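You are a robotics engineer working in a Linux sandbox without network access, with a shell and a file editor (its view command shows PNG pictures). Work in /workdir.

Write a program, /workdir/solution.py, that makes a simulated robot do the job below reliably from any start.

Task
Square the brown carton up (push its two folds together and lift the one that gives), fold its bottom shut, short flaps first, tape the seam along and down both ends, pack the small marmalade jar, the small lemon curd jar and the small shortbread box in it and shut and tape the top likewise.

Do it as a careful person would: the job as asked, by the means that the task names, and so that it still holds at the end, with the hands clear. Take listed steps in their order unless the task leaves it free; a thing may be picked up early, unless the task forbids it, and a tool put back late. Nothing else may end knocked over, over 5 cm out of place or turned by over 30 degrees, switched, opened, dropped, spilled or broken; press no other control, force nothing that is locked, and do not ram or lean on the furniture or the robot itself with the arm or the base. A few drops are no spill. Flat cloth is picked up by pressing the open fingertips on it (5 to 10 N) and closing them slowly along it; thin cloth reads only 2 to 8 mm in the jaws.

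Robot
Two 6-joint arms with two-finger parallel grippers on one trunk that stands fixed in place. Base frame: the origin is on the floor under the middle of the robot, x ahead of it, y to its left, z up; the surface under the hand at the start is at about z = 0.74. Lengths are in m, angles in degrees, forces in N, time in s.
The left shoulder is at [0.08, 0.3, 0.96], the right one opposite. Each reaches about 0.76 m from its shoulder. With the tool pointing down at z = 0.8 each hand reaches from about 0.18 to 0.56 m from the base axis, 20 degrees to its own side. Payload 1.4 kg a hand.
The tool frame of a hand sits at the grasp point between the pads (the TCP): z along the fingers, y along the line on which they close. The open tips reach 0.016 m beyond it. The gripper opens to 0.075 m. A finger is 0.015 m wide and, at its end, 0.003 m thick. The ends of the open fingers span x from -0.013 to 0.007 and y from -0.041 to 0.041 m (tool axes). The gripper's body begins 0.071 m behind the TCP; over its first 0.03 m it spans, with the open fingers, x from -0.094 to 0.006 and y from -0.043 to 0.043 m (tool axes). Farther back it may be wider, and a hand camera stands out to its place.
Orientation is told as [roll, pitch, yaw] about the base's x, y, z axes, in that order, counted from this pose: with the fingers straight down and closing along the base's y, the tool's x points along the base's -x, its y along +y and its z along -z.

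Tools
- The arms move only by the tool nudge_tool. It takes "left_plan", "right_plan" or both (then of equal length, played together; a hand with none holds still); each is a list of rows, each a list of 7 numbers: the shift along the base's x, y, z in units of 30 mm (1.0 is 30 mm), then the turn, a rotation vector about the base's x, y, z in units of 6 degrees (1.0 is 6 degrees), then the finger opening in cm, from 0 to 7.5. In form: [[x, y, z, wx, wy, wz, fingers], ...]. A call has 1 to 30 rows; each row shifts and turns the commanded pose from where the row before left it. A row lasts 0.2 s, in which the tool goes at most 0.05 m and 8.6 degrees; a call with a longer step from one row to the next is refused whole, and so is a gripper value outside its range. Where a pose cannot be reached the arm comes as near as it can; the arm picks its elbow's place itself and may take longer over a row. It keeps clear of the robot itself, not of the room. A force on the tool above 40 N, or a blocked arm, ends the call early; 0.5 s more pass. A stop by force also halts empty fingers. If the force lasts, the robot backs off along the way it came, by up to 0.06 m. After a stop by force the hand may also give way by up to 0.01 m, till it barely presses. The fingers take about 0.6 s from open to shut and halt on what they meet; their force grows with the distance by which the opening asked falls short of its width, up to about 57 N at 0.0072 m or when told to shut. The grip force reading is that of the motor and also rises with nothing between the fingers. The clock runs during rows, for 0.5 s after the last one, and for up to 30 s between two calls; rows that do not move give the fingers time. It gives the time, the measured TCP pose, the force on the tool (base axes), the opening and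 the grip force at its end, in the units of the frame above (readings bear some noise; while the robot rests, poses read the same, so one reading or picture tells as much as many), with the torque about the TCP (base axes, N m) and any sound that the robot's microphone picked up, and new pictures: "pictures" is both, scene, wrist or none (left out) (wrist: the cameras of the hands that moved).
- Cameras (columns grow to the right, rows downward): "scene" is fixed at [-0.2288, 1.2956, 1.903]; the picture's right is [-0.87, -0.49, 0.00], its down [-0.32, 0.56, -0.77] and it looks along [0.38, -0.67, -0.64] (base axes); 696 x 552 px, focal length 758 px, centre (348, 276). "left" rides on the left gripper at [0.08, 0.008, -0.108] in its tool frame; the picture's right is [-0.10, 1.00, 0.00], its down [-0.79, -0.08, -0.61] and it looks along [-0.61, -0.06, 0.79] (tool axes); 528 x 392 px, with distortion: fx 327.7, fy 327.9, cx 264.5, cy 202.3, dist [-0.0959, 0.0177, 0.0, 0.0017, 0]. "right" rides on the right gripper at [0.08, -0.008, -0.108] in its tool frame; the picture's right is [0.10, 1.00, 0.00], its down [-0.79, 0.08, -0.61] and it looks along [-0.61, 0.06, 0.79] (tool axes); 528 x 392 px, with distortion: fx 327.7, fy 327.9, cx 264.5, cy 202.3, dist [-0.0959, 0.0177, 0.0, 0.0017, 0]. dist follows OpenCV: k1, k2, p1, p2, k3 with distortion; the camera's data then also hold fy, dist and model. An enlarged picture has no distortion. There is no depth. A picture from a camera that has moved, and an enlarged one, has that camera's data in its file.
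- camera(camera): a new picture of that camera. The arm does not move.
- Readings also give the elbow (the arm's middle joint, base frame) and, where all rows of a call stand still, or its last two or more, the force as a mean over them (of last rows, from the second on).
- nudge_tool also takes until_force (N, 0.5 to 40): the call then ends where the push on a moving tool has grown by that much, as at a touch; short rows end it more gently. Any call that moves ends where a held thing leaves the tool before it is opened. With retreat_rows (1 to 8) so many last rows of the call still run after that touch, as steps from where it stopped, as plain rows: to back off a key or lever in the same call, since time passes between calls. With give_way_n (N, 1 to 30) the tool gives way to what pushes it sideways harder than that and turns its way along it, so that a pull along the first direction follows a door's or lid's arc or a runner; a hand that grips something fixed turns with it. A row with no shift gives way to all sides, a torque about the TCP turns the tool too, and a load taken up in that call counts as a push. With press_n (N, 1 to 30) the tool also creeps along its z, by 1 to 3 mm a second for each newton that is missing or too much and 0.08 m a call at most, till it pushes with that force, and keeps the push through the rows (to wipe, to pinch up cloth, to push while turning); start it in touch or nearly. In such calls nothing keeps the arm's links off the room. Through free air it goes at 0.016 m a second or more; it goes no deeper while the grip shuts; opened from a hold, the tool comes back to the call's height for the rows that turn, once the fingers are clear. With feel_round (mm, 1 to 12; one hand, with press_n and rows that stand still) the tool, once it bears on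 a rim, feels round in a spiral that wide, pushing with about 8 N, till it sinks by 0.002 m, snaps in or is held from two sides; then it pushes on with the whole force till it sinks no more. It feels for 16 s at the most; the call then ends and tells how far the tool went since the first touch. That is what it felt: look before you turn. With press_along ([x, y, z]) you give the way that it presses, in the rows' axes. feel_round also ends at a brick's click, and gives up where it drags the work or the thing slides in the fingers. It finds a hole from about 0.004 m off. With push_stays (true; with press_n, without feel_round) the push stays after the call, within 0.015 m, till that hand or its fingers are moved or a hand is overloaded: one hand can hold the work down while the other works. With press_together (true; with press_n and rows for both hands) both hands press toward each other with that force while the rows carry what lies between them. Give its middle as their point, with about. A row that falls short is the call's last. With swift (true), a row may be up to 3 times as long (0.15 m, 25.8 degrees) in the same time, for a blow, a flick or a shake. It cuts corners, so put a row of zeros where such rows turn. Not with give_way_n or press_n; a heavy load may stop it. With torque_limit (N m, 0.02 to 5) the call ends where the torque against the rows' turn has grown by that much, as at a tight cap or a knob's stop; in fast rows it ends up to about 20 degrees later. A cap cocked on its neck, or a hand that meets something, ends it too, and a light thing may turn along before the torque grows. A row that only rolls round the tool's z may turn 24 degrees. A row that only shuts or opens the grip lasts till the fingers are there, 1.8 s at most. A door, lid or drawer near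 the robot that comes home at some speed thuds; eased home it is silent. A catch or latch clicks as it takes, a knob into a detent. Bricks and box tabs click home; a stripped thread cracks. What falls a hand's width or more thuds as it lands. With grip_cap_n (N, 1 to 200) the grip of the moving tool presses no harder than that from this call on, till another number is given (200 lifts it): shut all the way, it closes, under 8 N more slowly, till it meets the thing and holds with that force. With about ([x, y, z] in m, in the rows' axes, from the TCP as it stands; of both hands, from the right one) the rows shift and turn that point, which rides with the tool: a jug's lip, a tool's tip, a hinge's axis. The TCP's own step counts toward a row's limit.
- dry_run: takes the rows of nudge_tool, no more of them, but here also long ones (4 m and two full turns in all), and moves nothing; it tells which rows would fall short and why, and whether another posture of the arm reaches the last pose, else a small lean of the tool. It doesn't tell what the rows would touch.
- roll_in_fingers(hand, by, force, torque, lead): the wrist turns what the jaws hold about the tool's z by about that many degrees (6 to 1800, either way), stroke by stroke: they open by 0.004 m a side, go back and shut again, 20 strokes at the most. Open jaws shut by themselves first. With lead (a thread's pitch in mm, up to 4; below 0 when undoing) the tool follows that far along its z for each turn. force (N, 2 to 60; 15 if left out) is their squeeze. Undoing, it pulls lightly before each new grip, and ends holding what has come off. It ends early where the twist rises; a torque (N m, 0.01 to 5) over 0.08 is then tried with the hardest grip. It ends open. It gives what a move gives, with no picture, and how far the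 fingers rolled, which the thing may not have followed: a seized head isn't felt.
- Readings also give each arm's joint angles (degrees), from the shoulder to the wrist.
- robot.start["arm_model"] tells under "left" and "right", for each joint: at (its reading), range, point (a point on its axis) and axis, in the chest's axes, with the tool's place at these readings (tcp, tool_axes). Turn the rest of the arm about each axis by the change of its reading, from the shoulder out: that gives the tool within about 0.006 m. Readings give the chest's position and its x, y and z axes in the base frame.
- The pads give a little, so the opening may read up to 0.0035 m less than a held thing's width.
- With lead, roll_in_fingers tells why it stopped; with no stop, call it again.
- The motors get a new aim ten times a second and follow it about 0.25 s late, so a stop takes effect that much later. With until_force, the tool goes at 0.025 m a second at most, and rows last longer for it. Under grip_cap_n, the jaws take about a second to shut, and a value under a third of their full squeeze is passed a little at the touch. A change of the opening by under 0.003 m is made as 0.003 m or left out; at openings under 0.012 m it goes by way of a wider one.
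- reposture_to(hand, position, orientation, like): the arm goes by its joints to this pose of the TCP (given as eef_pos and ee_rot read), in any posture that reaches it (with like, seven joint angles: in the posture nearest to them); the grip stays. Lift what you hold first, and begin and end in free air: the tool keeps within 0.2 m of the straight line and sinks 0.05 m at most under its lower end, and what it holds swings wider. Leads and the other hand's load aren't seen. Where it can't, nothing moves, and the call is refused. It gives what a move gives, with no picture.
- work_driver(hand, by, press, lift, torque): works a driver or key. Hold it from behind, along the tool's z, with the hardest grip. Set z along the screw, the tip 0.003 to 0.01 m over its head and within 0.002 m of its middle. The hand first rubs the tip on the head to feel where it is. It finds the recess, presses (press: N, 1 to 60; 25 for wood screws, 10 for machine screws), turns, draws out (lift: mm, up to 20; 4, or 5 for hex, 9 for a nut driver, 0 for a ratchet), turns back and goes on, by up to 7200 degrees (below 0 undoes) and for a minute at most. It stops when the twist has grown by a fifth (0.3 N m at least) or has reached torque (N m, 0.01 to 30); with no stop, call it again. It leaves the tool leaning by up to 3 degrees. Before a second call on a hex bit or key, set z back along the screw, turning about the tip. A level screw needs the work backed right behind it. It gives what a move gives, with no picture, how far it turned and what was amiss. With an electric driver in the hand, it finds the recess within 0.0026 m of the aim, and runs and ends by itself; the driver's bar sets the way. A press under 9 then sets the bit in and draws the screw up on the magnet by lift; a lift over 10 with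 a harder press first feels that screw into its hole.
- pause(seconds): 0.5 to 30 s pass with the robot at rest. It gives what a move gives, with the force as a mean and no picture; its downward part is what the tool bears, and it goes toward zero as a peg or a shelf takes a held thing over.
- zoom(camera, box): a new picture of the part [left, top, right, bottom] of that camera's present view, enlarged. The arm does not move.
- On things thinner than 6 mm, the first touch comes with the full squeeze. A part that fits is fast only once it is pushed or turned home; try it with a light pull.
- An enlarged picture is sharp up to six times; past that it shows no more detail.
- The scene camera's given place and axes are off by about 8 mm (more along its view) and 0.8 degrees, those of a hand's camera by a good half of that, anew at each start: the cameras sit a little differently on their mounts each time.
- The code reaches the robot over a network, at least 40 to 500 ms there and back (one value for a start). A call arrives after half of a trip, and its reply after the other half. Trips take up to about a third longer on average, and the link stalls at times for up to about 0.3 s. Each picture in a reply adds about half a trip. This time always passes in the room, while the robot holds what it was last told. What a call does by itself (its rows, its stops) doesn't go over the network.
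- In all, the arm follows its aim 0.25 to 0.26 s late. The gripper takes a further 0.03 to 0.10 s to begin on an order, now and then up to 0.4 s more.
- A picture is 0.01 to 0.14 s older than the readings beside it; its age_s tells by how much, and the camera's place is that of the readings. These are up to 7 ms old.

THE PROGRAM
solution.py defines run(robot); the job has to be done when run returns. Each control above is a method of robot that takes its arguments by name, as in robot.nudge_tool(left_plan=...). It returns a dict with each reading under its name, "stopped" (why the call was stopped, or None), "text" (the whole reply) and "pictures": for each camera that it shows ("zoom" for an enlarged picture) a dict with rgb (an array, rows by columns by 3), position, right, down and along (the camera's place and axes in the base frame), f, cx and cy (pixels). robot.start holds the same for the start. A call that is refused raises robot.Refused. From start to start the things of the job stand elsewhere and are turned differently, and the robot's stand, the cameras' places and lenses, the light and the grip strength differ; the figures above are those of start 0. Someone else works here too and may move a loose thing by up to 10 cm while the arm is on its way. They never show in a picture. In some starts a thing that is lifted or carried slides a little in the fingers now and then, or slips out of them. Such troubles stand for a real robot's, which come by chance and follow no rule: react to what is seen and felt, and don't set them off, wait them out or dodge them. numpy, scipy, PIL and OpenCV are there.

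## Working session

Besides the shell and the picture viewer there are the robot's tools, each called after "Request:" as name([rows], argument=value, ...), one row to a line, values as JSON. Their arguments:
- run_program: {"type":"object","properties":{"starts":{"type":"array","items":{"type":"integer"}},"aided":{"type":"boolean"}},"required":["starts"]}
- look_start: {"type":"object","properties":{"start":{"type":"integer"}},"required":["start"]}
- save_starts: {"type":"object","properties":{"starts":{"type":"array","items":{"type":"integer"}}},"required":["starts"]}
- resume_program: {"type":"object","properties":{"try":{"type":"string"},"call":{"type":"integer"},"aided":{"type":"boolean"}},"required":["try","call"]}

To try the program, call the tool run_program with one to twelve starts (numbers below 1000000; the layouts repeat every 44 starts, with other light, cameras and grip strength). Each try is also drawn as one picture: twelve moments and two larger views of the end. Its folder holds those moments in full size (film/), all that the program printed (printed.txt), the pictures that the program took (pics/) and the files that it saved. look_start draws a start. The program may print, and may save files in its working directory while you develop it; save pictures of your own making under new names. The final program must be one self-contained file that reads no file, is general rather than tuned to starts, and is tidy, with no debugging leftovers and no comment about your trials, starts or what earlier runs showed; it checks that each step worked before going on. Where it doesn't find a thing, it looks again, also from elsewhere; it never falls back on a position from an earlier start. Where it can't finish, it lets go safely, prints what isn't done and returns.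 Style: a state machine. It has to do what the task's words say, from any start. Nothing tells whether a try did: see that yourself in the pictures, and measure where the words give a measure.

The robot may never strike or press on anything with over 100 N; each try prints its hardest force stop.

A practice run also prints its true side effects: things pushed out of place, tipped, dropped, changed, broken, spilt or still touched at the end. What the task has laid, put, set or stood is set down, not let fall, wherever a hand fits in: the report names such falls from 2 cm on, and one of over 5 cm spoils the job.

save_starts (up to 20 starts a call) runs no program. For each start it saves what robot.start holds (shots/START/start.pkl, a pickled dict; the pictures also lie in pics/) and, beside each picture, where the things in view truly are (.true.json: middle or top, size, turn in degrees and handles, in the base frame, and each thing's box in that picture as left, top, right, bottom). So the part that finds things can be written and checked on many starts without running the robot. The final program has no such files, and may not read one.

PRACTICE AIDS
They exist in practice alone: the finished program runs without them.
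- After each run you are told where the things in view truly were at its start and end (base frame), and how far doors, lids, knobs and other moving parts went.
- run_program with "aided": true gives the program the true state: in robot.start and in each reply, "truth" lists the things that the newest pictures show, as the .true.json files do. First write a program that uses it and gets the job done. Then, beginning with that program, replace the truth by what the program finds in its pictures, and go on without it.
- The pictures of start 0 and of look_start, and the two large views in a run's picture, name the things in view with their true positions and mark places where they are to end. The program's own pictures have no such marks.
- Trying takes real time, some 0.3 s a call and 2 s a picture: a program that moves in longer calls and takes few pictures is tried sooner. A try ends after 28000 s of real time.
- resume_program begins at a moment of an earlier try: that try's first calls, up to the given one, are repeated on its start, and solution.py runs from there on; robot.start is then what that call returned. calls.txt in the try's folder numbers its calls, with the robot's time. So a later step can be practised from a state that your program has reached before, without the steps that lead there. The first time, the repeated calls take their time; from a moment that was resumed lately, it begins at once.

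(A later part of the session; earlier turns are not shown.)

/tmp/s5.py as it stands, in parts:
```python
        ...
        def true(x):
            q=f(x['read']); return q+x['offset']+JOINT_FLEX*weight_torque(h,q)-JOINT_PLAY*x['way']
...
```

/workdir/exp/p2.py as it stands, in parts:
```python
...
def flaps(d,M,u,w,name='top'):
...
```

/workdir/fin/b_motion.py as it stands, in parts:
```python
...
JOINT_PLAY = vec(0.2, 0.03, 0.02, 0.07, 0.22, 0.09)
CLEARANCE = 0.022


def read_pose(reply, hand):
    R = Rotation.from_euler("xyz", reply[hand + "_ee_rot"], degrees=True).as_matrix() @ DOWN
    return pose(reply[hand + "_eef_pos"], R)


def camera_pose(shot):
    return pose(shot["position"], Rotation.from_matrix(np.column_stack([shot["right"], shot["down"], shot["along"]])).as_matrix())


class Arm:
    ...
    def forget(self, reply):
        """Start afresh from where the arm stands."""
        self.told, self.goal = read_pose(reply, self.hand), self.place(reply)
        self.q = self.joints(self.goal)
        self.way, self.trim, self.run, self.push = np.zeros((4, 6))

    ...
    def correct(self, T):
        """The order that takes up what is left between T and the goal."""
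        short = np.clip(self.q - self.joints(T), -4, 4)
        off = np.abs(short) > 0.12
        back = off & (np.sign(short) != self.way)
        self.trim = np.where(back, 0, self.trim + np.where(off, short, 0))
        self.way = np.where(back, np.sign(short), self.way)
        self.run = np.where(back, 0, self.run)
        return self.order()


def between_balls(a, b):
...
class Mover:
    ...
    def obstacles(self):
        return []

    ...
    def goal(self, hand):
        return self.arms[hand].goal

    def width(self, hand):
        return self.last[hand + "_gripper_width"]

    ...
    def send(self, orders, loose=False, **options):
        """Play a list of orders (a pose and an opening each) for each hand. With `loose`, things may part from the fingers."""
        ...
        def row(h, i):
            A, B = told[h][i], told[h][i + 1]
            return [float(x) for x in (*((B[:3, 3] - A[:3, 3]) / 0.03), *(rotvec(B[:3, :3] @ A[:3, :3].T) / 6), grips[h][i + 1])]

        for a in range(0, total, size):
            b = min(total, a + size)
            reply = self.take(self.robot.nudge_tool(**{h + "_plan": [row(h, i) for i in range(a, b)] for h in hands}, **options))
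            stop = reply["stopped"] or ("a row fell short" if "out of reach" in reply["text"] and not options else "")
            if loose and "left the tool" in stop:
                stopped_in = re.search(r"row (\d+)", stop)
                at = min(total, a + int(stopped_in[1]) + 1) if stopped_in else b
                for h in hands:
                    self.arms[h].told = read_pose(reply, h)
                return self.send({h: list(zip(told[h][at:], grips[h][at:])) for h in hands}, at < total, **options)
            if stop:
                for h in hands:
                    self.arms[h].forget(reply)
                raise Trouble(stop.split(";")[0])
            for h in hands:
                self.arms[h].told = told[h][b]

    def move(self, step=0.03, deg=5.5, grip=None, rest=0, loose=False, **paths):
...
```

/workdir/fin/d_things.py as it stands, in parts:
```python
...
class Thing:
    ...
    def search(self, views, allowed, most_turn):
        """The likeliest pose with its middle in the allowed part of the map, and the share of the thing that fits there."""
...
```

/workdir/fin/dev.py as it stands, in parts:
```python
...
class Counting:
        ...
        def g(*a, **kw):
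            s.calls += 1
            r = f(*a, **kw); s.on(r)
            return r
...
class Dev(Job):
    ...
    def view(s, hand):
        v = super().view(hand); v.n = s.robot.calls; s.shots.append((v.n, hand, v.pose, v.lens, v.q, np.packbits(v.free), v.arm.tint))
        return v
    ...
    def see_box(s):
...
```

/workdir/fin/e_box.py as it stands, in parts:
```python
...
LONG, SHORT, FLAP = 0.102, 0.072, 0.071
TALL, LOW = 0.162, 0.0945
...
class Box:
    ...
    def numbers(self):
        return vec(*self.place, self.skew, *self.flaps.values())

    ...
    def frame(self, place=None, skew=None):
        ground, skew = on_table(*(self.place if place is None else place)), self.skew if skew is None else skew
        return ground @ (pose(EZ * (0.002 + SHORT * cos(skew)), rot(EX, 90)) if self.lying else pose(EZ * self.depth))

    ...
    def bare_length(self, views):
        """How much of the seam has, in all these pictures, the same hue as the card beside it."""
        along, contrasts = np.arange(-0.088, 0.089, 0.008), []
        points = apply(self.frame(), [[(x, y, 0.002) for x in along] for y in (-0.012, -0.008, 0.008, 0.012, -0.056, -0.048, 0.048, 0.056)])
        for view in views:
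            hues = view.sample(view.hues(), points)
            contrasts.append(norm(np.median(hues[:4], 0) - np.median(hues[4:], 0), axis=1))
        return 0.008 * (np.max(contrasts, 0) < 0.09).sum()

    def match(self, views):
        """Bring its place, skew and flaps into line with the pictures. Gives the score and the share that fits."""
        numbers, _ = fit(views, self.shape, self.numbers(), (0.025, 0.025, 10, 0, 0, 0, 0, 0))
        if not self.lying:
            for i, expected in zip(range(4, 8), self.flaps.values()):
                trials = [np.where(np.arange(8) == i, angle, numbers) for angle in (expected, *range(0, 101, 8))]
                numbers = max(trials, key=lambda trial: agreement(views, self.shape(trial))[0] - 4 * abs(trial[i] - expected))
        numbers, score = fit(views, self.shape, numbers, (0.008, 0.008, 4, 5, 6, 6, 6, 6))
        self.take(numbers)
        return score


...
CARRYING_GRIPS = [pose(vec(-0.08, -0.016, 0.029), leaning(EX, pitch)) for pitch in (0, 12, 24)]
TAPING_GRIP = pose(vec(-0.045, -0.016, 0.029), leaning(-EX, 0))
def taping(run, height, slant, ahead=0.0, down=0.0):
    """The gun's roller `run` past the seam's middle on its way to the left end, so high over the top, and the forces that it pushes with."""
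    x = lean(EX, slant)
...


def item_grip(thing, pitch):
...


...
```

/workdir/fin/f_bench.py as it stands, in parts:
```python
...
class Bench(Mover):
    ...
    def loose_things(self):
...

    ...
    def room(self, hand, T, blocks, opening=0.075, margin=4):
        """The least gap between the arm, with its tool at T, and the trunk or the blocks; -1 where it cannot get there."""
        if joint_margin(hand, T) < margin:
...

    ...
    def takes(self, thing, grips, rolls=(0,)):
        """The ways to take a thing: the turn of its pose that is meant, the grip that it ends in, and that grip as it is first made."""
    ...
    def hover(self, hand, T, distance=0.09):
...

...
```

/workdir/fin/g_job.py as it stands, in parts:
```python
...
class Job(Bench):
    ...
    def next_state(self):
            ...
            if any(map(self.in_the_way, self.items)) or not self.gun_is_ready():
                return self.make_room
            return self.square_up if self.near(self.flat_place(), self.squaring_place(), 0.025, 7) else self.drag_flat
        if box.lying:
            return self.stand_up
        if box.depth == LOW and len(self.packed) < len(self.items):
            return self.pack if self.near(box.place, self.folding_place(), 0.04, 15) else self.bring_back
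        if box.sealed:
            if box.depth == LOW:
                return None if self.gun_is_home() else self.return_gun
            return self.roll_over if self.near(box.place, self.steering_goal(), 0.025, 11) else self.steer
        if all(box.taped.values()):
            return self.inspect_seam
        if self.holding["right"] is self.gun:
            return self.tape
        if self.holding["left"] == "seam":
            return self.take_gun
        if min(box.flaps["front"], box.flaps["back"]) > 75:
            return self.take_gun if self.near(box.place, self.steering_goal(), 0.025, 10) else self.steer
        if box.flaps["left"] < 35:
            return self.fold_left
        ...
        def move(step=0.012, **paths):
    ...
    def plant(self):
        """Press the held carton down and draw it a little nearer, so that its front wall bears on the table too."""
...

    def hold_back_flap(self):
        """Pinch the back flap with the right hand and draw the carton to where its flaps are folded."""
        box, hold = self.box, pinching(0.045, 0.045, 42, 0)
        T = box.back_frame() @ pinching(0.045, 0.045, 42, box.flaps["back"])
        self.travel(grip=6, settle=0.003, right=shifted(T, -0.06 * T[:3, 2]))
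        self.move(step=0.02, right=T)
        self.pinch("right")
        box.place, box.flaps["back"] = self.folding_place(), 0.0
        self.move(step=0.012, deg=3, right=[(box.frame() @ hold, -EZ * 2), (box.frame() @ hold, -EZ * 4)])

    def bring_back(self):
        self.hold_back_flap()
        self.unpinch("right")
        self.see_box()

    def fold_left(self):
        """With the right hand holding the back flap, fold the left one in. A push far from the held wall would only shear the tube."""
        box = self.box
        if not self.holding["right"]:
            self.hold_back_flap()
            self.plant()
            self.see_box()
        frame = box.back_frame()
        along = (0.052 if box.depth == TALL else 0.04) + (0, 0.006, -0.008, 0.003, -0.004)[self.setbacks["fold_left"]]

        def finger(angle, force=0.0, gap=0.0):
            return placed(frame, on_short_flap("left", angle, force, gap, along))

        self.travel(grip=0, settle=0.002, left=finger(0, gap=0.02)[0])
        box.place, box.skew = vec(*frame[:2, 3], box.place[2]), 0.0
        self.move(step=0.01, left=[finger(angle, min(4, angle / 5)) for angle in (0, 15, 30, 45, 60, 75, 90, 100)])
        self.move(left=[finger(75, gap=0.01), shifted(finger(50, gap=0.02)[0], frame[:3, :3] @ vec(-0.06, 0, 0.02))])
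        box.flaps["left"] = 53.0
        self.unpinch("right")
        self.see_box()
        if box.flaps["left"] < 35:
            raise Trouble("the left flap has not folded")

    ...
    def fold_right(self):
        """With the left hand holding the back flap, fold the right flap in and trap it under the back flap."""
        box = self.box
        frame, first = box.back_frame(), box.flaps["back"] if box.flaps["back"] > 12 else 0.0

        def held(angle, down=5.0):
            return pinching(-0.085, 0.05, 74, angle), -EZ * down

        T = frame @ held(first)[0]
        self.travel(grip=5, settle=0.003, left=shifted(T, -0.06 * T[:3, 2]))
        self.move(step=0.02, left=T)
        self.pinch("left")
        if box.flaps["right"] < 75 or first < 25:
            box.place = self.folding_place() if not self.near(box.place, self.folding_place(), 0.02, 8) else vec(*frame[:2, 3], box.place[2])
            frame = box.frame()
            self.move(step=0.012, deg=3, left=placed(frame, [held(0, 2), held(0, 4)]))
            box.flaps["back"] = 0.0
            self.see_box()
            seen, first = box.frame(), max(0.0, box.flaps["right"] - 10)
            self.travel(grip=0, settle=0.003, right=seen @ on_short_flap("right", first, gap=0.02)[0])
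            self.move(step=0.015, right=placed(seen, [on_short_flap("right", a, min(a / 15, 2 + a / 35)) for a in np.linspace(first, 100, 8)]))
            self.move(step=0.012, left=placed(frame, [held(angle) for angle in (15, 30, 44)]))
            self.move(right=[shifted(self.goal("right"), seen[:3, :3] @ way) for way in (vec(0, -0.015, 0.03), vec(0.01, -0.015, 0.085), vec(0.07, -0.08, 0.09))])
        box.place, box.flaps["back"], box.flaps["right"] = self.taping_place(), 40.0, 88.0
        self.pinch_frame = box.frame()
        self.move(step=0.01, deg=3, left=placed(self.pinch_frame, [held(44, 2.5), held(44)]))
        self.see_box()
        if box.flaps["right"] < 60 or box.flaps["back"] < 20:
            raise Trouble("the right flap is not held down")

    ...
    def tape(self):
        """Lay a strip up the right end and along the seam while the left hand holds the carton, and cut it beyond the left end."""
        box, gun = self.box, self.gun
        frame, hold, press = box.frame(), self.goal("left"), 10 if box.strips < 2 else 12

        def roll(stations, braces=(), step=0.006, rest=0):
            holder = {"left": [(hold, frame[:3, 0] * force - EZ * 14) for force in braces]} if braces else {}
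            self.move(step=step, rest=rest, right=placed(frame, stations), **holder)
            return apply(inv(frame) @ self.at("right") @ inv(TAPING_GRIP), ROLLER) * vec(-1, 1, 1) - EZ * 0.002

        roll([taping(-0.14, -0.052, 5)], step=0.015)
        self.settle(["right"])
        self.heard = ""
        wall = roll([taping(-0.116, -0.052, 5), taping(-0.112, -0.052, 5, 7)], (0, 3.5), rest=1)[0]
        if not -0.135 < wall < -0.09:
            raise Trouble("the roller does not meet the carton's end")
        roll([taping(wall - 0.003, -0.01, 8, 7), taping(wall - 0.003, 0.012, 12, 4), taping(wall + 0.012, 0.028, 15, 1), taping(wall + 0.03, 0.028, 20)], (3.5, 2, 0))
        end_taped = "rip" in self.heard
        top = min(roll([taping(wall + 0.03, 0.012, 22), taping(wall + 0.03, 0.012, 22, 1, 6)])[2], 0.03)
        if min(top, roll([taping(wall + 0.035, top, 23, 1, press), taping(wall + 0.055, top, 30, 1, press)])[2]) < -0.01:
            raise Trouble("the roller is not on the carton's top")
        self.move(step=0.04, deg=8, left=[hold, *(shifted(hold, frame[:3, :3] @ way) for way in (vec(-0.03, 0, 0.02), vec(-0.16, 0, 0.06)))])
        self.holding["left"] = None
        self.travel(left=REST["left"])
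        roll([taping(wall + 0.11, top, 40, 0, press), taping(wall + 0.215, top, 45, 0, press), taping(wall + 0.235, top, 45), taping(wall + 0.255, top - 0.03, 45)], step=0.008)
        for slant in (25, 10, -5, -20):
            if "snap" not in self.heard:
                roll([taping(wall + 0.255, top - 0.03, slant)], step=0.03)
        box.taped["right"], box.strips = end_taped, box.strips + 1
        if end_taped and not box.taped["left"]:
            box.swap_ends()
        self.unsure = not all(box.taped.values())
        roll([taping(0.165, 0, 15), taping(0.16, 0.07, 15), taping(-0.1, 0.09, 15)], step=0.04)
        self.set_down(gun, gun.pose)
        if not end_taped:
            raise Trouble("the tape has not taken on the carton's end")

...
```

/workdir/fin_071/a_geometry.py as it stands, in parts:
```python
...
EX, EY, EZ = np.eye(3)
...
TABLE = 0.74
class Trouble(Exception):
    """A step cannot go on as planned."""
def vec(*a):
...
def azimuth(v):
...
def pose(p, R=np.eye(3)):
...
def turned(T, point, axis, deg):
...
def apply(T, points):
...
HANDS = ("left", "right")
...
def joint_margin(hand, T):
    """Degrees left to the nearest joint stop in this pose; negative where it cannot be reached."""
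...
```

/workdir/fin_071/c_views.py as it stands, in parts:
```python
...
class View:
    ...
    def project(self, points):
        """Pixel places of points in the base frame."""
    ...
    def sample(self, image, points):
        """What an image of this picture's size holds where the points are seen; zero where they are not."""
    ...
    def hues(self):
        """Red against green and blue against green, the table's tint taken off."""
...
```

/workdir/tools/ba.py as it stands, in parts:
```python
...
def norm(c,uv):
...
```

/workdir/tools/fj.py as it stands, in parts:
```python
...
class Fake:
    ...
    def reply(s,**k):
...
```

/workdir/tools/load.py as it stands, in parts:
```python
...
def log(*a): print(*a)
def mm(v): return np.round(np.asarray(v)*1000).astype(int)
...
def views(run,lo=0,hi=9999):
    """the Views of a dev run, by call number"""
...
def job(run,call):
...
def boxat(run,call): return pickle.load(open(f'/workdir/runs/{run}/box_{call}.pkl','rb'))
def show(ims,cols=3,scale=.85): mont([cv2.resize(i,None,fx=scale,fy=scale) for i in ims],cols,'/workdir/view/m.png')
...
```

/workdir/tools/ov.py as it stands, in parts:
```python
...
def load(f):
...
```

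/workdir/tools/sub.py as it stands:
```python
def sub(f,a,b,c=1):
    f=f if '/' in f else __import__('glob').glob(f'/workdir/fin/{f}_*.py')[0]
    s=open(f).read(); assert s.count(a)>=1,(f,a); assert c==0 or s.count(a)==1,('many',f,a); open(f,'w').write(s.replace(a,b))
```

```bash
cd /workdir; cat > /tmp/s7.py <<'E'
exec(open('/workdir/tools/load.py').read())
np.set_printoptions(precision=0)
for run,calls in (('074_start4',(216,271,311,351,583,647,684)),('074_start20',(246,306,491,555)),('074_start10',(166,))):
    for c in calls:
        b=boxat(run,c)['box']; V=views(run,c-2,c).values()
        along=np.arange(-0.088, 0.089, 0.008)
        points = apply(b.frame(), [[(x, y, 0.002) for x in along] for y in (-0.012, -0.008, 0.008, 0.012, -0.044, -0.038, 0.038, 0.044)])
        C=[]
        for v in V:
            L=np.log(v.sample(cv2.blur(v.rgb,(3,3)),points)+4); d=np.median(L[:4],0)-L[4:].mean(0)
            C.append(norm(d,axis=1))
        print(run[-2:],c,*[(x*100).round().astype(int) for x in C])
E
python3 /tmp/s7.py; sed -n '/^def fit/,/^class/p' fin/c_views.py fin/d_things.py | head -30; sed -n '/def see_box/,/def free_places/p' fin/f_bench.py; sed -n '/^class Bench/,/def survey_views/p' fin/f_bench.py
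```

```text
t4 216 [26 26 24 23 24 22 21 20 16 11  9  8  7  8  8  9 10 14 21 29 39 49 46] [28 31 36 37 38 39 38 35 33 32 29 24 21 15 14  9 11 14 20 23 22 28 30]
t4 271 [57 45 35 27 20 13  9  8  7  7  9  9  9 12 16 19 19 21 22 22 23 24 24] [31 31 27 19 17 13  9  8 10 17 21 27 33 36 40 39 43 40 40 39 36 33 27]
t4 311 [45 35 27 19 12  9  8  7  7  8  9  9 13 16 16 18 22 22 23 24 27 29 27] [30 25 22 18 15 12  8  9 12 20 26 31 35 39 41 42 43 40 37 37 33 28 22]
t4 351 [52 42 33 25 16 12  8  7  7  8  9  9  9 14 16 17 19 22 21 25 25 28 28] [32 28 25 19 17 13 10  7 12 20 24 30 34 39 41 41 42 42 40 39 37 31 22]
t4 583 [3 3 3 1 1 0 1 0 1 0 2 2 0 2 0 0 3 3 1 1 1 1 2] [10  2  1  1  1  2  3  3  4  2  1  1  2  2  1  1  1  1  2  1  2  4  3]
t4 647 [69 36  2  3  4  3  3  2  1  0  0  1  3  3  4  1  1  1  0  1  1  0  1] [5 1 1 2 2 3 2 2 4 1 1 0 1 1 1 3 4 5 2 3 3 1 1]
t4 684 [46 51  1  2  3  4  4  2  1  0  1  0  1  3  3  2  1  0  1  1  1  1  1] [8 4 2 2 2 1 2 3 1 2 1 1 2 2 2 4 1 2 0 1 2 1 2]
20 246 [11 10  9  9  8  9  9 10 15 20 26 33 35 35 35 30 23 17 12 15 28 47 68] [40 39 37 30 26 24 25 27 27 26 27 27 30 29 33 44 50 65 71 80 77 89 87]
20 306 [61 42 25 15 11 15 19 24 30 34 36 34 29 24 20 14 12 11 10  9  9 11 10] [89 90 83 81 74 60 47 37 34 34 29 31 29 27 21 21 23 25 30 34 37 45 51]
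20 491 [22 13 13 12 12 11 12 15 20 28 31 34 33 29 25 21 15 10 15 26 44 62 74] [59 51 41 44 40 35 36 31 31 34 38 42 45 51 61 58 62 62 62 71 67 74 81]
20 555 [66 61 49 33 18 12 12 17 24 29 33 34 34 31 28 20 16 13 11 11 11 11 15] [76 76 64 67 62 63 55 53 54 48 45 36 37 33 36 33 35 38 43 48 50 58 64]
10 166 [26 22 23 23 21 21 19 18 15 12  9 11 12 12 14 13 10 10 14 21 31 43 57] [12 18 23 28 31 34 34 33 31 27 29 27 23 19 14 12 13 19 27 32 38 40 42]
def fit(views, shape, guess, steps):
    """The numbers, from `guess` on, for which the pictures best bear out shape(numbers), and how well they do."""
    best, found = agreement(views, shape(guess)), np.array(guess, float)
    moves = [d * sign for d in np.diag(steps) if d.any() for sign in (1, -1)]
    for scale in (1, 0.5, 0.25, 0.12, 0.06):
        for _ in range(12):
            before = found
            for d in moves + [None]:
                trial = 2 * found - before if d is None else found + scale * d
                score = agreement(views, shape(trial))
                if score[0] > best[0]:
                    best, found = score, trial
            if found is before:
                break
    return found, best


def from_above(views, colour, height):
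    """A map of the table: how much the pictures speak for a colour at this height over each place."""
    points = GRID + EZ * (TABLE + height)
    return sum(v.sample(v.evidence(colour), points) for v in views) / (sum(v.sample(v.free, points) for v in views) + 0.3)


class Thing:
    def see_box(self):
        """Find the squared carton with the free hands' cameras; where it is not as expected, try other places and postures."""
        box, hands = self.box, self.free_hands()
        expected = box.numbers()
        views = self.look(box.middle(), hands)
        score = box.match(views)
        if score[1] < 0.75 or norm(box.place[:2] - expected[:2]) > 0.04:
            views += self.look(box.middle(), hands, (60, 33))
            found = []
            for box.lying, turn in itertools.product((box.lying, not box.lying), range(0, 360, 45)):
                numbers, score = fit(views, box.shape, expected + turn * np.eye(8)[2], (0.04, 0.04, 15, 0, 0, 0, 0, 0))
                found.append((score[0] * (1 - abs(wrap(numbers[2] - expected[2])) / 6000), box.lying, numbers))
            _, box.lying, numbers = max(found, key=lambda entry: entry[0])
            box.take(numbers)
            score = box.match(views)
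        if score[1] < 0.6:
            box.take(expected)
            raise Trouble("the carton is not seen")
        return views

    # Taking and setting down

    def free_places(self, thing, blocks, turns, cost):
class Bench(Mover):
    """The arms together with what is known of the table and the things on it."""

    def __init__(self, robot):
        super().__init__(robot)
        self.flat, self.leaflet, self.gun = flat_carton(), leaflet(), tape_gun()
        self.items = [shortbread(), jar("lemon curd jar", "curd", "yellow"), jar("marmalade jar", "marmalade", "orange")]
        self.edges, self.box, self.packed = None, None, []
        self.holding, self.grip_on, self.grip_width = dict.fromkeys(HANDS), None, 0.0

    def free_hands(self):
        return [h for h in HANDS if not self.holding[h]]

    def loose_things(self):
        things = [self.leaflet, self.gun, *self.items] + [self.flat] * (self.box is None)
        return [t for t in things if t.pose is not None and t not in self.packed and t not in self.holding.values()]

    def obstacles(self, without=None):
        """The things on the table, and room for a wall beyond each of its sides."""
        blocks = [b for t in self.loose_things() + [self.box] if t not in (None, without) for b in t.blocks()]
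        if self.edges is not None:
            right, left = self.edges[:, 1]
            blocks += [block(np.eye(4), (0.1, y - 0.2, 0), (1.2, y + 0.2, 2)) for y in (right - 0.23, left + 0.23)]
        return blocks

    def on_top(self, points, margin):
        return ((points[..., :2] > self.edges[0] + margin) & (points[..., :2] < self.edges[1] - margin)).all(-1)

    def room(self, hand, T, blocks, opening=0.075, margin=4):
        """The least gap between the arm, with its tool at T, and the trunk or the blocks; -1 where it cannot get there."""
        if joint_margin(hand, T) < margin:
            return -1.0
        centres, radii = arm_balls(hand, solve_arm(hand, T), opening)
        return (distance_to(TRUNK + blocks, centres) - radii).min()

    # Looking

    def view(self, hand):
        return View(self.arms[hand], self.arms[OTHER[hand]], self.robot.camera(camera=hand)["pictures"][hand])

    def vantage(self, hand, target, rises, other):
        """A pose from which this hand's camera has a good view of the target, clear of the other arm's balls."""
        blocks = self.obstacles()
        for rise, distance, turn in itertools.product((*rises, 45, 35), (0.43, 0.39, 0.35), (0, -15, 15, -30, 30, -45)):
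            T = gaze(target - lean(rot(EZ, turn * SIDE[hand]) @ outward(hand, target), 90 - rise) * distance, target)
            if self.room(hand, T, blocks, margin=6) > 0.03:
                balls = arm_balls(hand, solve_arm(hand, T), 0.075)
                if other is None or between_balls(balls, other).min() > 0.04:
                    return T, balls
        raise Trouble(f"the {hand} hand finds no place to look from")

    def look(self, target, hands, rises=(45, 55)):
        goals, other = {}, self.arms[OTHER[hands[0]]].balls() if len(hands) == 1 else None
        for hand in sorted(hands, key=lambda h: target[1] * -SIDE[h]):
            goals[hand], other = self.vantage(hand, target, rises, other)
        if any(apart(T, self.goal(h))[0] > 0.02 or self.arms[h].grip < 7.5 for h, T in goals.items()):
            self.travel(grip=7.5, **goals)
        return [self.view(h) for h in hands]

    def survey_views(self, shift=0 * EZ):
```

```bash
cd /workdir; cp -r fin fin_074; cat > /tmp/e1.py <<'E'
exec(open('/workdir/tools/sub.py').read())
sub('b','''        self.trim = np.where(back, 0, self.trim + np.where(off, short, 0))
        self.way = np.where(back, np.sign(short), self.way)
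        self.run = np.where(back, 0, self.run)
''','''        self.way = np.where(back, np.sign(short), self.way)
        afresh = back | (WRIST_CREEP > 0) & (self.trim == 0)
        self.trim = np.where(afresh, -WRIST_CREEP * self.way * self.lag, self.trim + 0.8 * off * short)
        self.run = np.where(back, 0, self.run)
''')
sub('b','''CLEARANCE = 0.022
''','''WRIST_CREEP = vec(0, 0, 0, 0.1, 0.2, 0.28)
CLEARANCE = 0.022
''')
sub('b','''            if loose and "left the tool" in stop:
                stopped_in = re.search(r"row (\\d+)", stop)
                at = min(total, a + int(stopped_in[1]) + 1) if stopped_in else b
                for h in hands:
                    self.arms[h].told = read_pose(reply, h)
                return self.send({h: list(zip(told[h][at:], grips[h][at:])) for h in hands}, at < total, **options)
            if stop:
                for h in hands:
                    self.arms[h].forget(reply)
                raise Trouble(stop.split(";")[0])
            for h in hands:
                self.arms[h].told = told[h][b]
''','''            if not stop:
                for h in hands:
                    self.arms[h].told = told[h][b]
                continue
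            # A stop makes the measured pose the commanded one, for the hand that stood still too.
            idle = {h: [(arm.told, arm.grip)] for h, arm in self.arms.items() if h not in hands}
            for h in HANDS if reply["stopped"] else hands:
                self.arms[h].told = read_pose(reply, h)
            parted = "left the tool" in stop
            if parted and idle:
                self.send(idle, True)
            if parted and loose and not any(self.arms[h].held and self.width(h) < 0.01 for h in hands):
                stopped_in = re.search(r"row (\\d+)", stop)
                at = min(total, a + int(stopped_in[1]) + 1) if stopped_in else b
                return self.send({h: list(zip(told[h][at:], grips[h][at:])) for h in hands}, at < total, **options)
            for h in hands:
                self.arms[h].forget(reply)
            raise Trouble(stop.split(";")[0])
''')
sub('e','''has, in all these pictures, the same hue as the card beside it."""''','''has, in all these pictures, the same colour as the card beside it."""''')
sub('e','''(-0.012, -0.008, 0.008, 0.012, -0.056, -0.048, 0.048, 0.056)])''','''(-0.012, -0.008, 0.008, 0.012, -0.044, -0.038, 0.038, 0.044)])''')
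sub('e','''            hues = view.sample(view.hues(), points)
            contrasts.append(norm(np.median(hues[:4], 0) - np.median(hues[4:], 0), axis=1))
        return 0.008 * (np.max(contrasts, 0) < 0.09).sum()''','''            light = np.log(view.sample(cv2.blur(view.rgb, (3, 3)), points) + 4)
            contrasts.append(norm(np.median(light[:4], 0) - light[4:].mean(0), axis=1))
        return 0.008 * (np.max(contrasts, 0) < 0.06).sum()''')
sub('e','''        if not self.lying:
            for i, expected''','''        if self.strips:
            numbers[4:] = 90
        elif not self.lying:
            for i, expected''')
sub('e','''(0.008, 0.008, 4, 5, 6, 6, 6, 6))''','''(0.008, 0.008, 4, 1, 0, 0, 0, 0) if self.strips else (0.008, 0.008, 4, 5, 6, 6, 6, 6))''')
sub('g','''    def hold_back_flap(self):''','''    def lean_out(self, hand):
        """Lean the held back flap outward, so that the short flaps pass its edges. Drawing the packed carton leans it in."""
        frame = self.box.frame()
        self.move(step=0.004, **{hand: (turned(self.at(hand), apply(frame, EY * SHORT), frame[:3, 0], -8), -EZ * 4)})

    def hold_back_flap(self):''')
sub('g','''            self.hold_back_flap()
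            self.plant()
''','''            self.hold_back_flap()
            if box.depth == TALL:
                self.plant()
            else:
                self.lean_out("right")
''')
sub('g','''(0.052 if box.depth == TALL else 0.04)''','''(0.052 if box.depth == TALL else 0.035)''')
sub('g','''            box.flaps["back"] = 0.0
            self.see_box()
            seen,''','''            if box.depth == LOW:
                self.lean_out("left")
            box.flaps["back"] = 0.0
            self.see_box()
            seen,''')
sub('g','''        frame, hold, press = box.frame(), self.goal("left"), 10 if box.strips < 2 else 12
''','''        frame, hold, press = box.frame(), self.goal("left"), 10 + 2 * min(2, self.setbacks["tape"] + box.strips // 2)
''')
sub('g','''        roll([taping(wall + 0.11, top, 40, 0, press), taping(wall + 0.215, top, 45, 0, press), taping(wall + 0.235, top, 45), taping(wall + 0.255, top - 0.03, 45)], step=0.008)
''','''        self.heard = ""
        roll([taping(wall + 0.11, top, 40, 0, press), taping(wall + 0.215, top, 45, 0, press), taping(wall + 0.235, top, 45), taping(wall + 0.255, top - 0.03, 45)], step=0.008)
        seam_taped = "rip" in self.heard
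''')
sub('g','''        box.taped["right"], box.strips = end_taped, box.strips + 1
        if end_taped and not box.taped["left"]:''','''        box.taped["right"], box.strips = end_taped and seam_taped, box.strips + seam_taped
        if box.taped["right"] and not box.taped["left"]:''')
sub('g','''        if not end_taped:
            raise Trouble("the tape has not taken on the carton's end")''','''        if not (end_taped and seam_taped):
            raise Trouble("the tape has not taken on the carton's " + ("top" if end_taped else "end"))''')
E
python3 /tmp/e1.py; cat > /tmp/s8.py <<'E'
exec(open('/workdir/tools/load.py').read())
J=job('074_start34',177); g=J.gun
for t in J.loose_things(): print(t.name,mm(t.pose[:2,3]),round(azimuth(t.pose[:3,0])))
print(J.edges,J.box.place,J.spot)
B=J.obstacles(g)
for grip in [TAPING_GRIP]+CARRYING_GRIPS:
    T=g.pose@grip; print(joint_margin('right',T),[round(J.room('right',T,[b]),3) for b in B], J.room('right',J.hover('right',T),B))
s=J.items[0]; print(len(J.takes(s,[item_grip(s,p) for p in range(-20,51,10)],(0,12,-12,24,-24))))
E
python3 /tmp/s8.py; sed -n '/^def tape_gun/,/^def /p;/^def shortbread/,/^def /p' fin/d_things.py
```

```text
leaflet [540  63] -7
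tape gun [ 369 -504] 61
shortbread box [ 460 -480] -150
lemon curd jar [264 428] 0
marmalade jar [460 400] 180
[[ 0.1   -0.545]
 [ 0.78   0.74 ]] [  0.375  -0.038 -70.42 ] 0.5174866917310814
45.374319179726555 [np.float64(0.13), np.float64(0.13), np.float64(0.13), np.float64(0.13), np.float64(0.13), np.float64(0.13), np.float64(0.13), np.float64(0.13), np.float64(0.13), np.float64(0.13), np.float64(0.042), np.float64(0.13), np.float64(0.13), np.float64(0.13), np.float64(0.13), np.float64(0.13), np.float64(0.13), np.float64(0.13), np.float64(-0.114), np.float64(0.13)] -0.1141501950193032
18.050745727711018 [np.float64(0.134), np.float64(0.134), np.float64(0.134), np.float64(0.134), np.float64(0.134), np.float64(0.134), np.float64(0.134), np.float64(0.134), np.float64(0.134), np.float64(0.134), np.float64(0.028), np.float64(0.134), np.float64(0.134), np.float64(0.134), np.float64(0.134), np.float64(0.134), np.float64(0.134), np.float64(0.134), np.float64(-0.108), np.float64(0.134)] -0.1080115576788496
12.696962219442312 [np.float64(0.132), np.float64(0.132), np.float64(0.132), np.float64(0.132), np.float64(0.132), np.float64(0.132), np.float64(0.132), np.float64(0.132), np.float64(0.132), np.float64(0.132), np.float64(0.041), np.float64(0.132), np.float64(0.132), np.float64(0.132), np.float64(0.132), np.float64(0.132), np.float64(0.132), np.float64(0.132), np.float64(-0.129), np.float64(0.132)] -0.13710426588639044
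6.446742287488462 [np.float64(0.126), np.float64(0.126), np.float64(0.126), np.float64(0.126), np.float64(0.126), np.float64(0.126), np.float64(0.126), np.float64(0.126), np.float64(0.126), np.float64(0.126), np.float64(0.055), np.float64(0.126), np.float64(0.126), np.float64(0.126), np.float64(0.126), np.float64(0.126), np.float64(0.126), np.float64(0.126), np.float64(-0.145), np.float64(0.126)] -1.0
0
def shortbread():
    low, high = (-0.055, -0.025, 0), (0.055, 0.025, 0.04)
    parts = [(cuboid(low, high), "green"), (cuboid((*low[:2], 0.04), high), "printed green")]
    return Thing("shortbread box", parts, [(low, high)], 180, 0.1, "right", (0.044, 0.055), 1.0)


def tape_gun():
def tape_gun():
    """Its x runs from the handle to the roller."""
    parts = [(cuboid((-0.1535, -0.028, 0.013), (-0.025, -0.004, 0.045)), "red"), (drum(0.0365, 0.0095, 0.053, 0.005, 0.053), "amber"),
             (drum(0.0365, 0.0095, 0.036, 0.053, 0.055), "red")]
    bulk = [((-0.154, -0.03, 0.01), (-0.02, -0.002, 0.047)), ((-0.017, -0.045, 0), (0.09, 0.063, 0.058)), ((0.09, -0.063, 0), (0.154, -0.01, 0.058))]
    return Thing("tape gun", parts, bulk, 360, 0.45, "right", (0.018, 0.026), 4.5)


def flat_carton():
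```

```bash
cd /workdir; cat > /tmp/s9.py <<'E'
exec(open('/workdir/tools/load.py').read())
ims=[]
for n in range(0,44):
    f=glob.glob(f'/workdir/shots/{n}/pics/*scene.png')[0]; im=cv2.resize(cv2.imread(f)[:330,100:,::-1].copy(),None,fx=.33,fy=.33,interpolation=cv2.INTER_AREA); cv2.putText(im,str(n),(3,12),0,.45,(255,255,0),1); ims.append(im)
show(ims,7,1)
E
python3 /tmp/s9.py; sed -n '/def find_table/,/def search/p' fin/f_bench.py
```

```text
    def find_table(self, views):
        for arm in self.arms.values():
            middle = GRID[60:120, 80:240] + EZ * TABLE
            hues = np.vstack([v.sample(v.hues(), middle)[v.sample(v.free, middle) > 0] for v in views if v.arm is arm])
            arm.tint = arm.tint + np.median(hues[np.abs(hues).max(1) < 0.15], 0)
        top = cv2.morphologyEx(np.uint8(from_above(views, "table", 0) > 0), cv2.MORPH_OPEN, np.ones((5, 5)))
        _, patches, sizes, _ = cv2.connectedComponentsWithStats(top)
        places = GRID[(sizes[patches, cv2.CC_STAT_AREA] > 2000) & (top > 0)]
        if len(places) < 6000:
            raise Trouble("the table is not seen")
        self.edges = np.percentile(places[:, :2], (0.4, 99.6), axis=0)

    def search(self, thing, views, within=9.0):
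```

View /workdir/view/m.png

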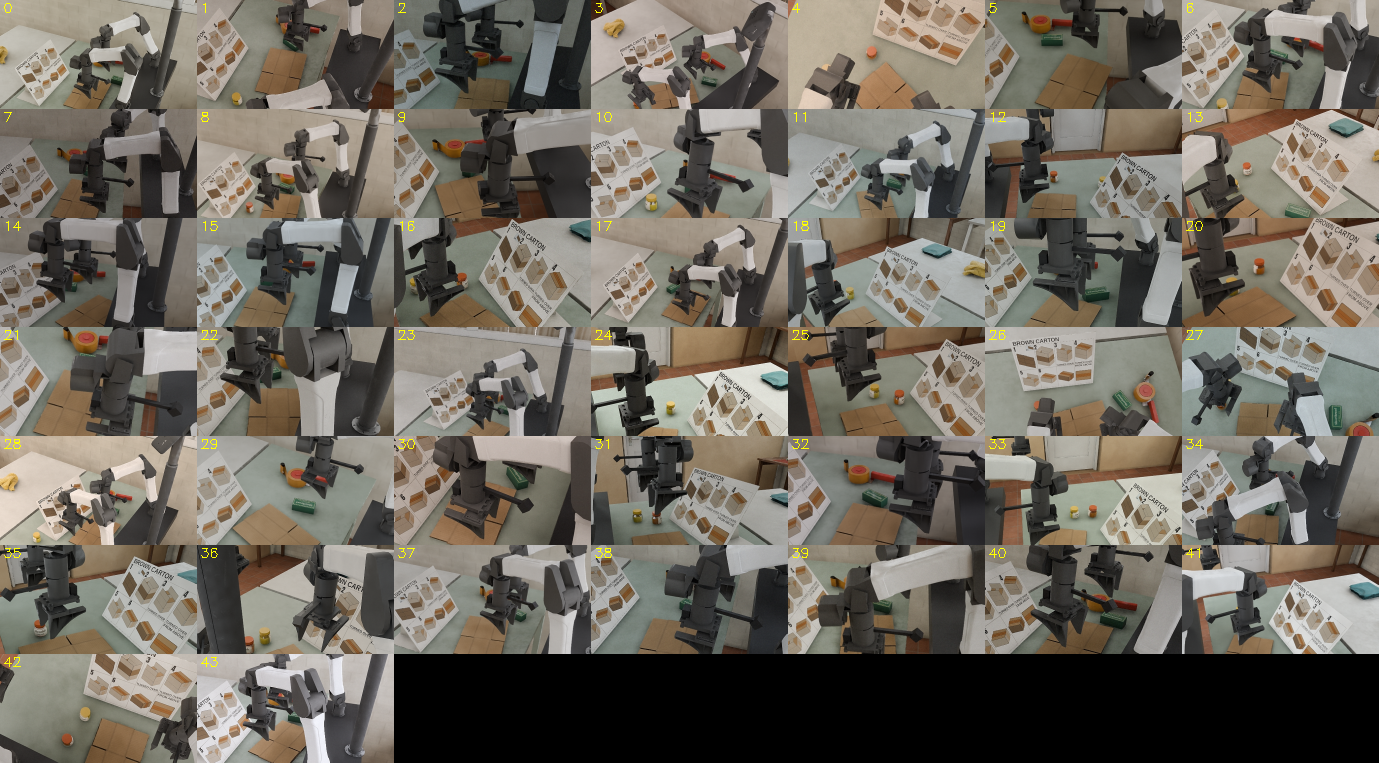

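```bash
cd /workdir; cat > /tmp/s9.py <<'E'
exec(open('/workdir/tools/load.py').read())
V=views('074_start34',172,175); ims=[]
for n,v in V.items():
    im=v.rgb.copy()
    for y,c in ((-.545,(255,0,0)),(-.6,(0,255,0)),(-.65,(0,0,255)),(-.7,(255,255,0))):
        cv2.polylines(im,[np.int32(v.project(np.array([(x,y,TABLE) for x in np.linspace(.25,.8,12)])))],False,c,1)
    ims.append(im)
ims.append(cv2.resize(cv2.imread(sorted(glob.glob('/workdir/runs/074_start34/film/*'))[-1])[...,::-1],(528,392)))
show(ims,3,.85)
for n in range(44):
    f=glob.glob(f'/workdir/shots/{n}/pics/*.true.json'); N={t['name'] for x in f for t in json.load(open(x))['things']}
print(N)
E
python3 /tmp/s9.py
```

```text
{'brown carton inside', 'small shortbread box', 'brown carton left top flap', 'brown carton back top flap', 'red tape gun', 'brown carton left wall', 'brown carton front bottom flap', 'brown carton back wall', 'small lemon curd jar', 'brown carton left bottom flap', 'brown carton back bottom flap', 'carton leaflet', 'brown carton', 'brown carton front top flap', 'small marmalade jar'}
```

View /workdir/view/m.png

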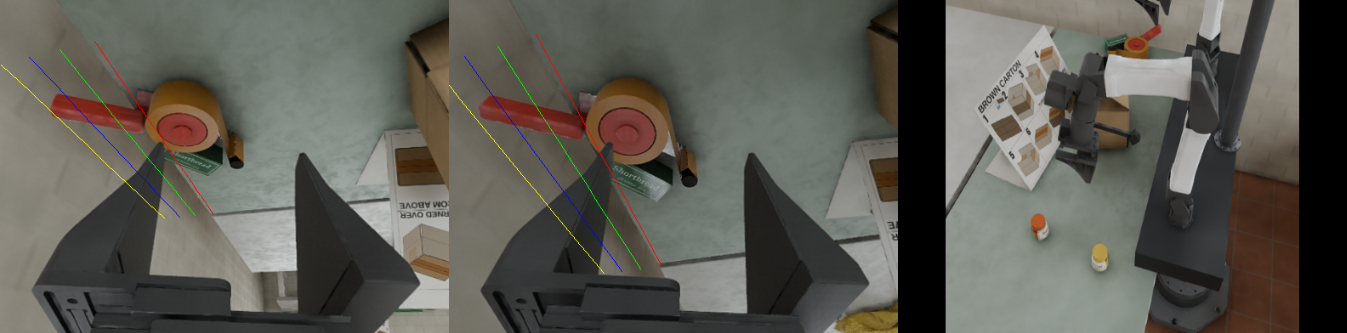

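```bash
cd /workdir; cat > /tmp/s9.py <<'E'
exec(open('/workdir/tools/load.py').read())
# wall distance by plane sweep between wrist pictures
for run,lo,hi in (('074_start34',1,200),('074_start4',1,60),('074_start20',1,60),('074_start10',1,60)):
    J=job(run,sorted(int(f.split('_')[-1][:-4]) for f in glob.glob(f'/workdir/runs/{run}/st_*'))[2])
    V=[v for v in views(run,lo,hi).values() if v.hand=='right']
    G=[np.float32(cv2.cvtColor(v.rgb,cv2.COLOR_RGB2GRAY)) for v in V]; G=[cv2.GaussianBlur(g,None,1.5)-cv2.GaussianBlur(g,None,7) for g in G]
    out=[]
    for d in np.arange(0.0,.42,.02):
        y=J.edges[0,1]-d; X,Z=np.meshgrid(np.arange(.1,1.0,.004),np.arange(.76,1.0,.004)); P=np.stack([X,X*0+y,Z],-1)
        S=[(v.sample(g,P),(v.sample(cv2.erode(v.free,np.ones((25,25))),P)>0)&(((P-v.pose[:3,3])@v.pose[:3,2])>.1)) for v,g in zip(V,G)]
        num=den=0
        for (a,ma),(b,mb) in itertools.combinations(S,2):
            m=ma&mb&(np.abs(a)<4)&(np.abs(b)<4)
            num+=(a[m]*b[m]).sum(); den+=np.sqrt((a[m]**2).sum()*(b[m]**2).sum())
        out.append(num/max(den,1e-9))
    print(run,J.edges[:,1],(np.array(out)*100).round().astype(int))
E
python3 /tmp/s9.py; python3 - <<'E'
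import json
for n in (34,4,20,10,0,8,17,28):
    import glob
    j=json.load(open(glob.glob(f'/workdir/shots/{n}/pics/*scene.json')[0])); print(n,j.get('position'))
E
```

```text
074_start34 [-0.545  0.74 ] [  4   2   0   7  15  13  17  40  57  30  -7 -28 -23 -12 -15 -20 -34 -26 -16  -3  -1]
074_start4 [-0.595  0.7  ] [ 23   1 -37 -34  77  64 -63   0   0   0   0   0   0   0   0   0   0   0   0   0   0]
074_start20 [-0.63  0.64] [ 44  16 -12  29 -28  90 100   0   0   0   0   0   0   0   0   0   0   0   0   0   0]
074_start10 [-0.63  0.64] [  12   69   75   54   53   89   61 -100   99  100    0    0    0    0    0    0    0    0    0    0    0]
34 [0.0567, 0.9663, 1.7863]
4 [0.2632, 0.1427, 1.7539]
20 [0.2103, -0.559, 1.3359]
10 [0.0922, 0.6602, 1.3477]
0 [-0.2288, 1.2956, 1.903]
8 [-0.0916, 1.1548, 1.8481]
17 [0.0117, 1.2561, 1.9472]
28 [-0.2705, 1.0778, 1.9791]
```

```bash
cd /workdir; cat > /tmp/s9.py <<'E'
exec(open('/workdir/tools/load.py').read())
ims=[]
for n,edge in ((34,-.545),(43,None),(0,None),(28,None)):
    s=pickle.load(open(f'/workdir/shots/{n}/start.pkl','rb'))['pictures']['scene']; im=s['rgb'].copy(); T=camera_pose(s)
    def pr(P): p=(np.array(P,float)-T[:3,3])@T[:3,:3]; return np.int32(p[:,:2]/p[:,2:]*s['f']+(s['cx'],s['cy']))
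    for y,c in ((-.6,(255,0,0)),(-.7,(0,255,0)),(-.8,(0,0,255))):
        cv2.polylines(im,[pr([(x,y,0) for x in (-.8,0.1)])],False,c,1)
    for y,c in ((-.5,(255,255,0)),(-.6,(255,0,0))):
        cv2.polylines(im,[pr([(x,y,TABLE) for x in (.2,.8)])],False,c,1)
    ims.append(im)
show(ims,2,.9)
E
python3 /tmp/s9.py
```

```text
(no output)
```

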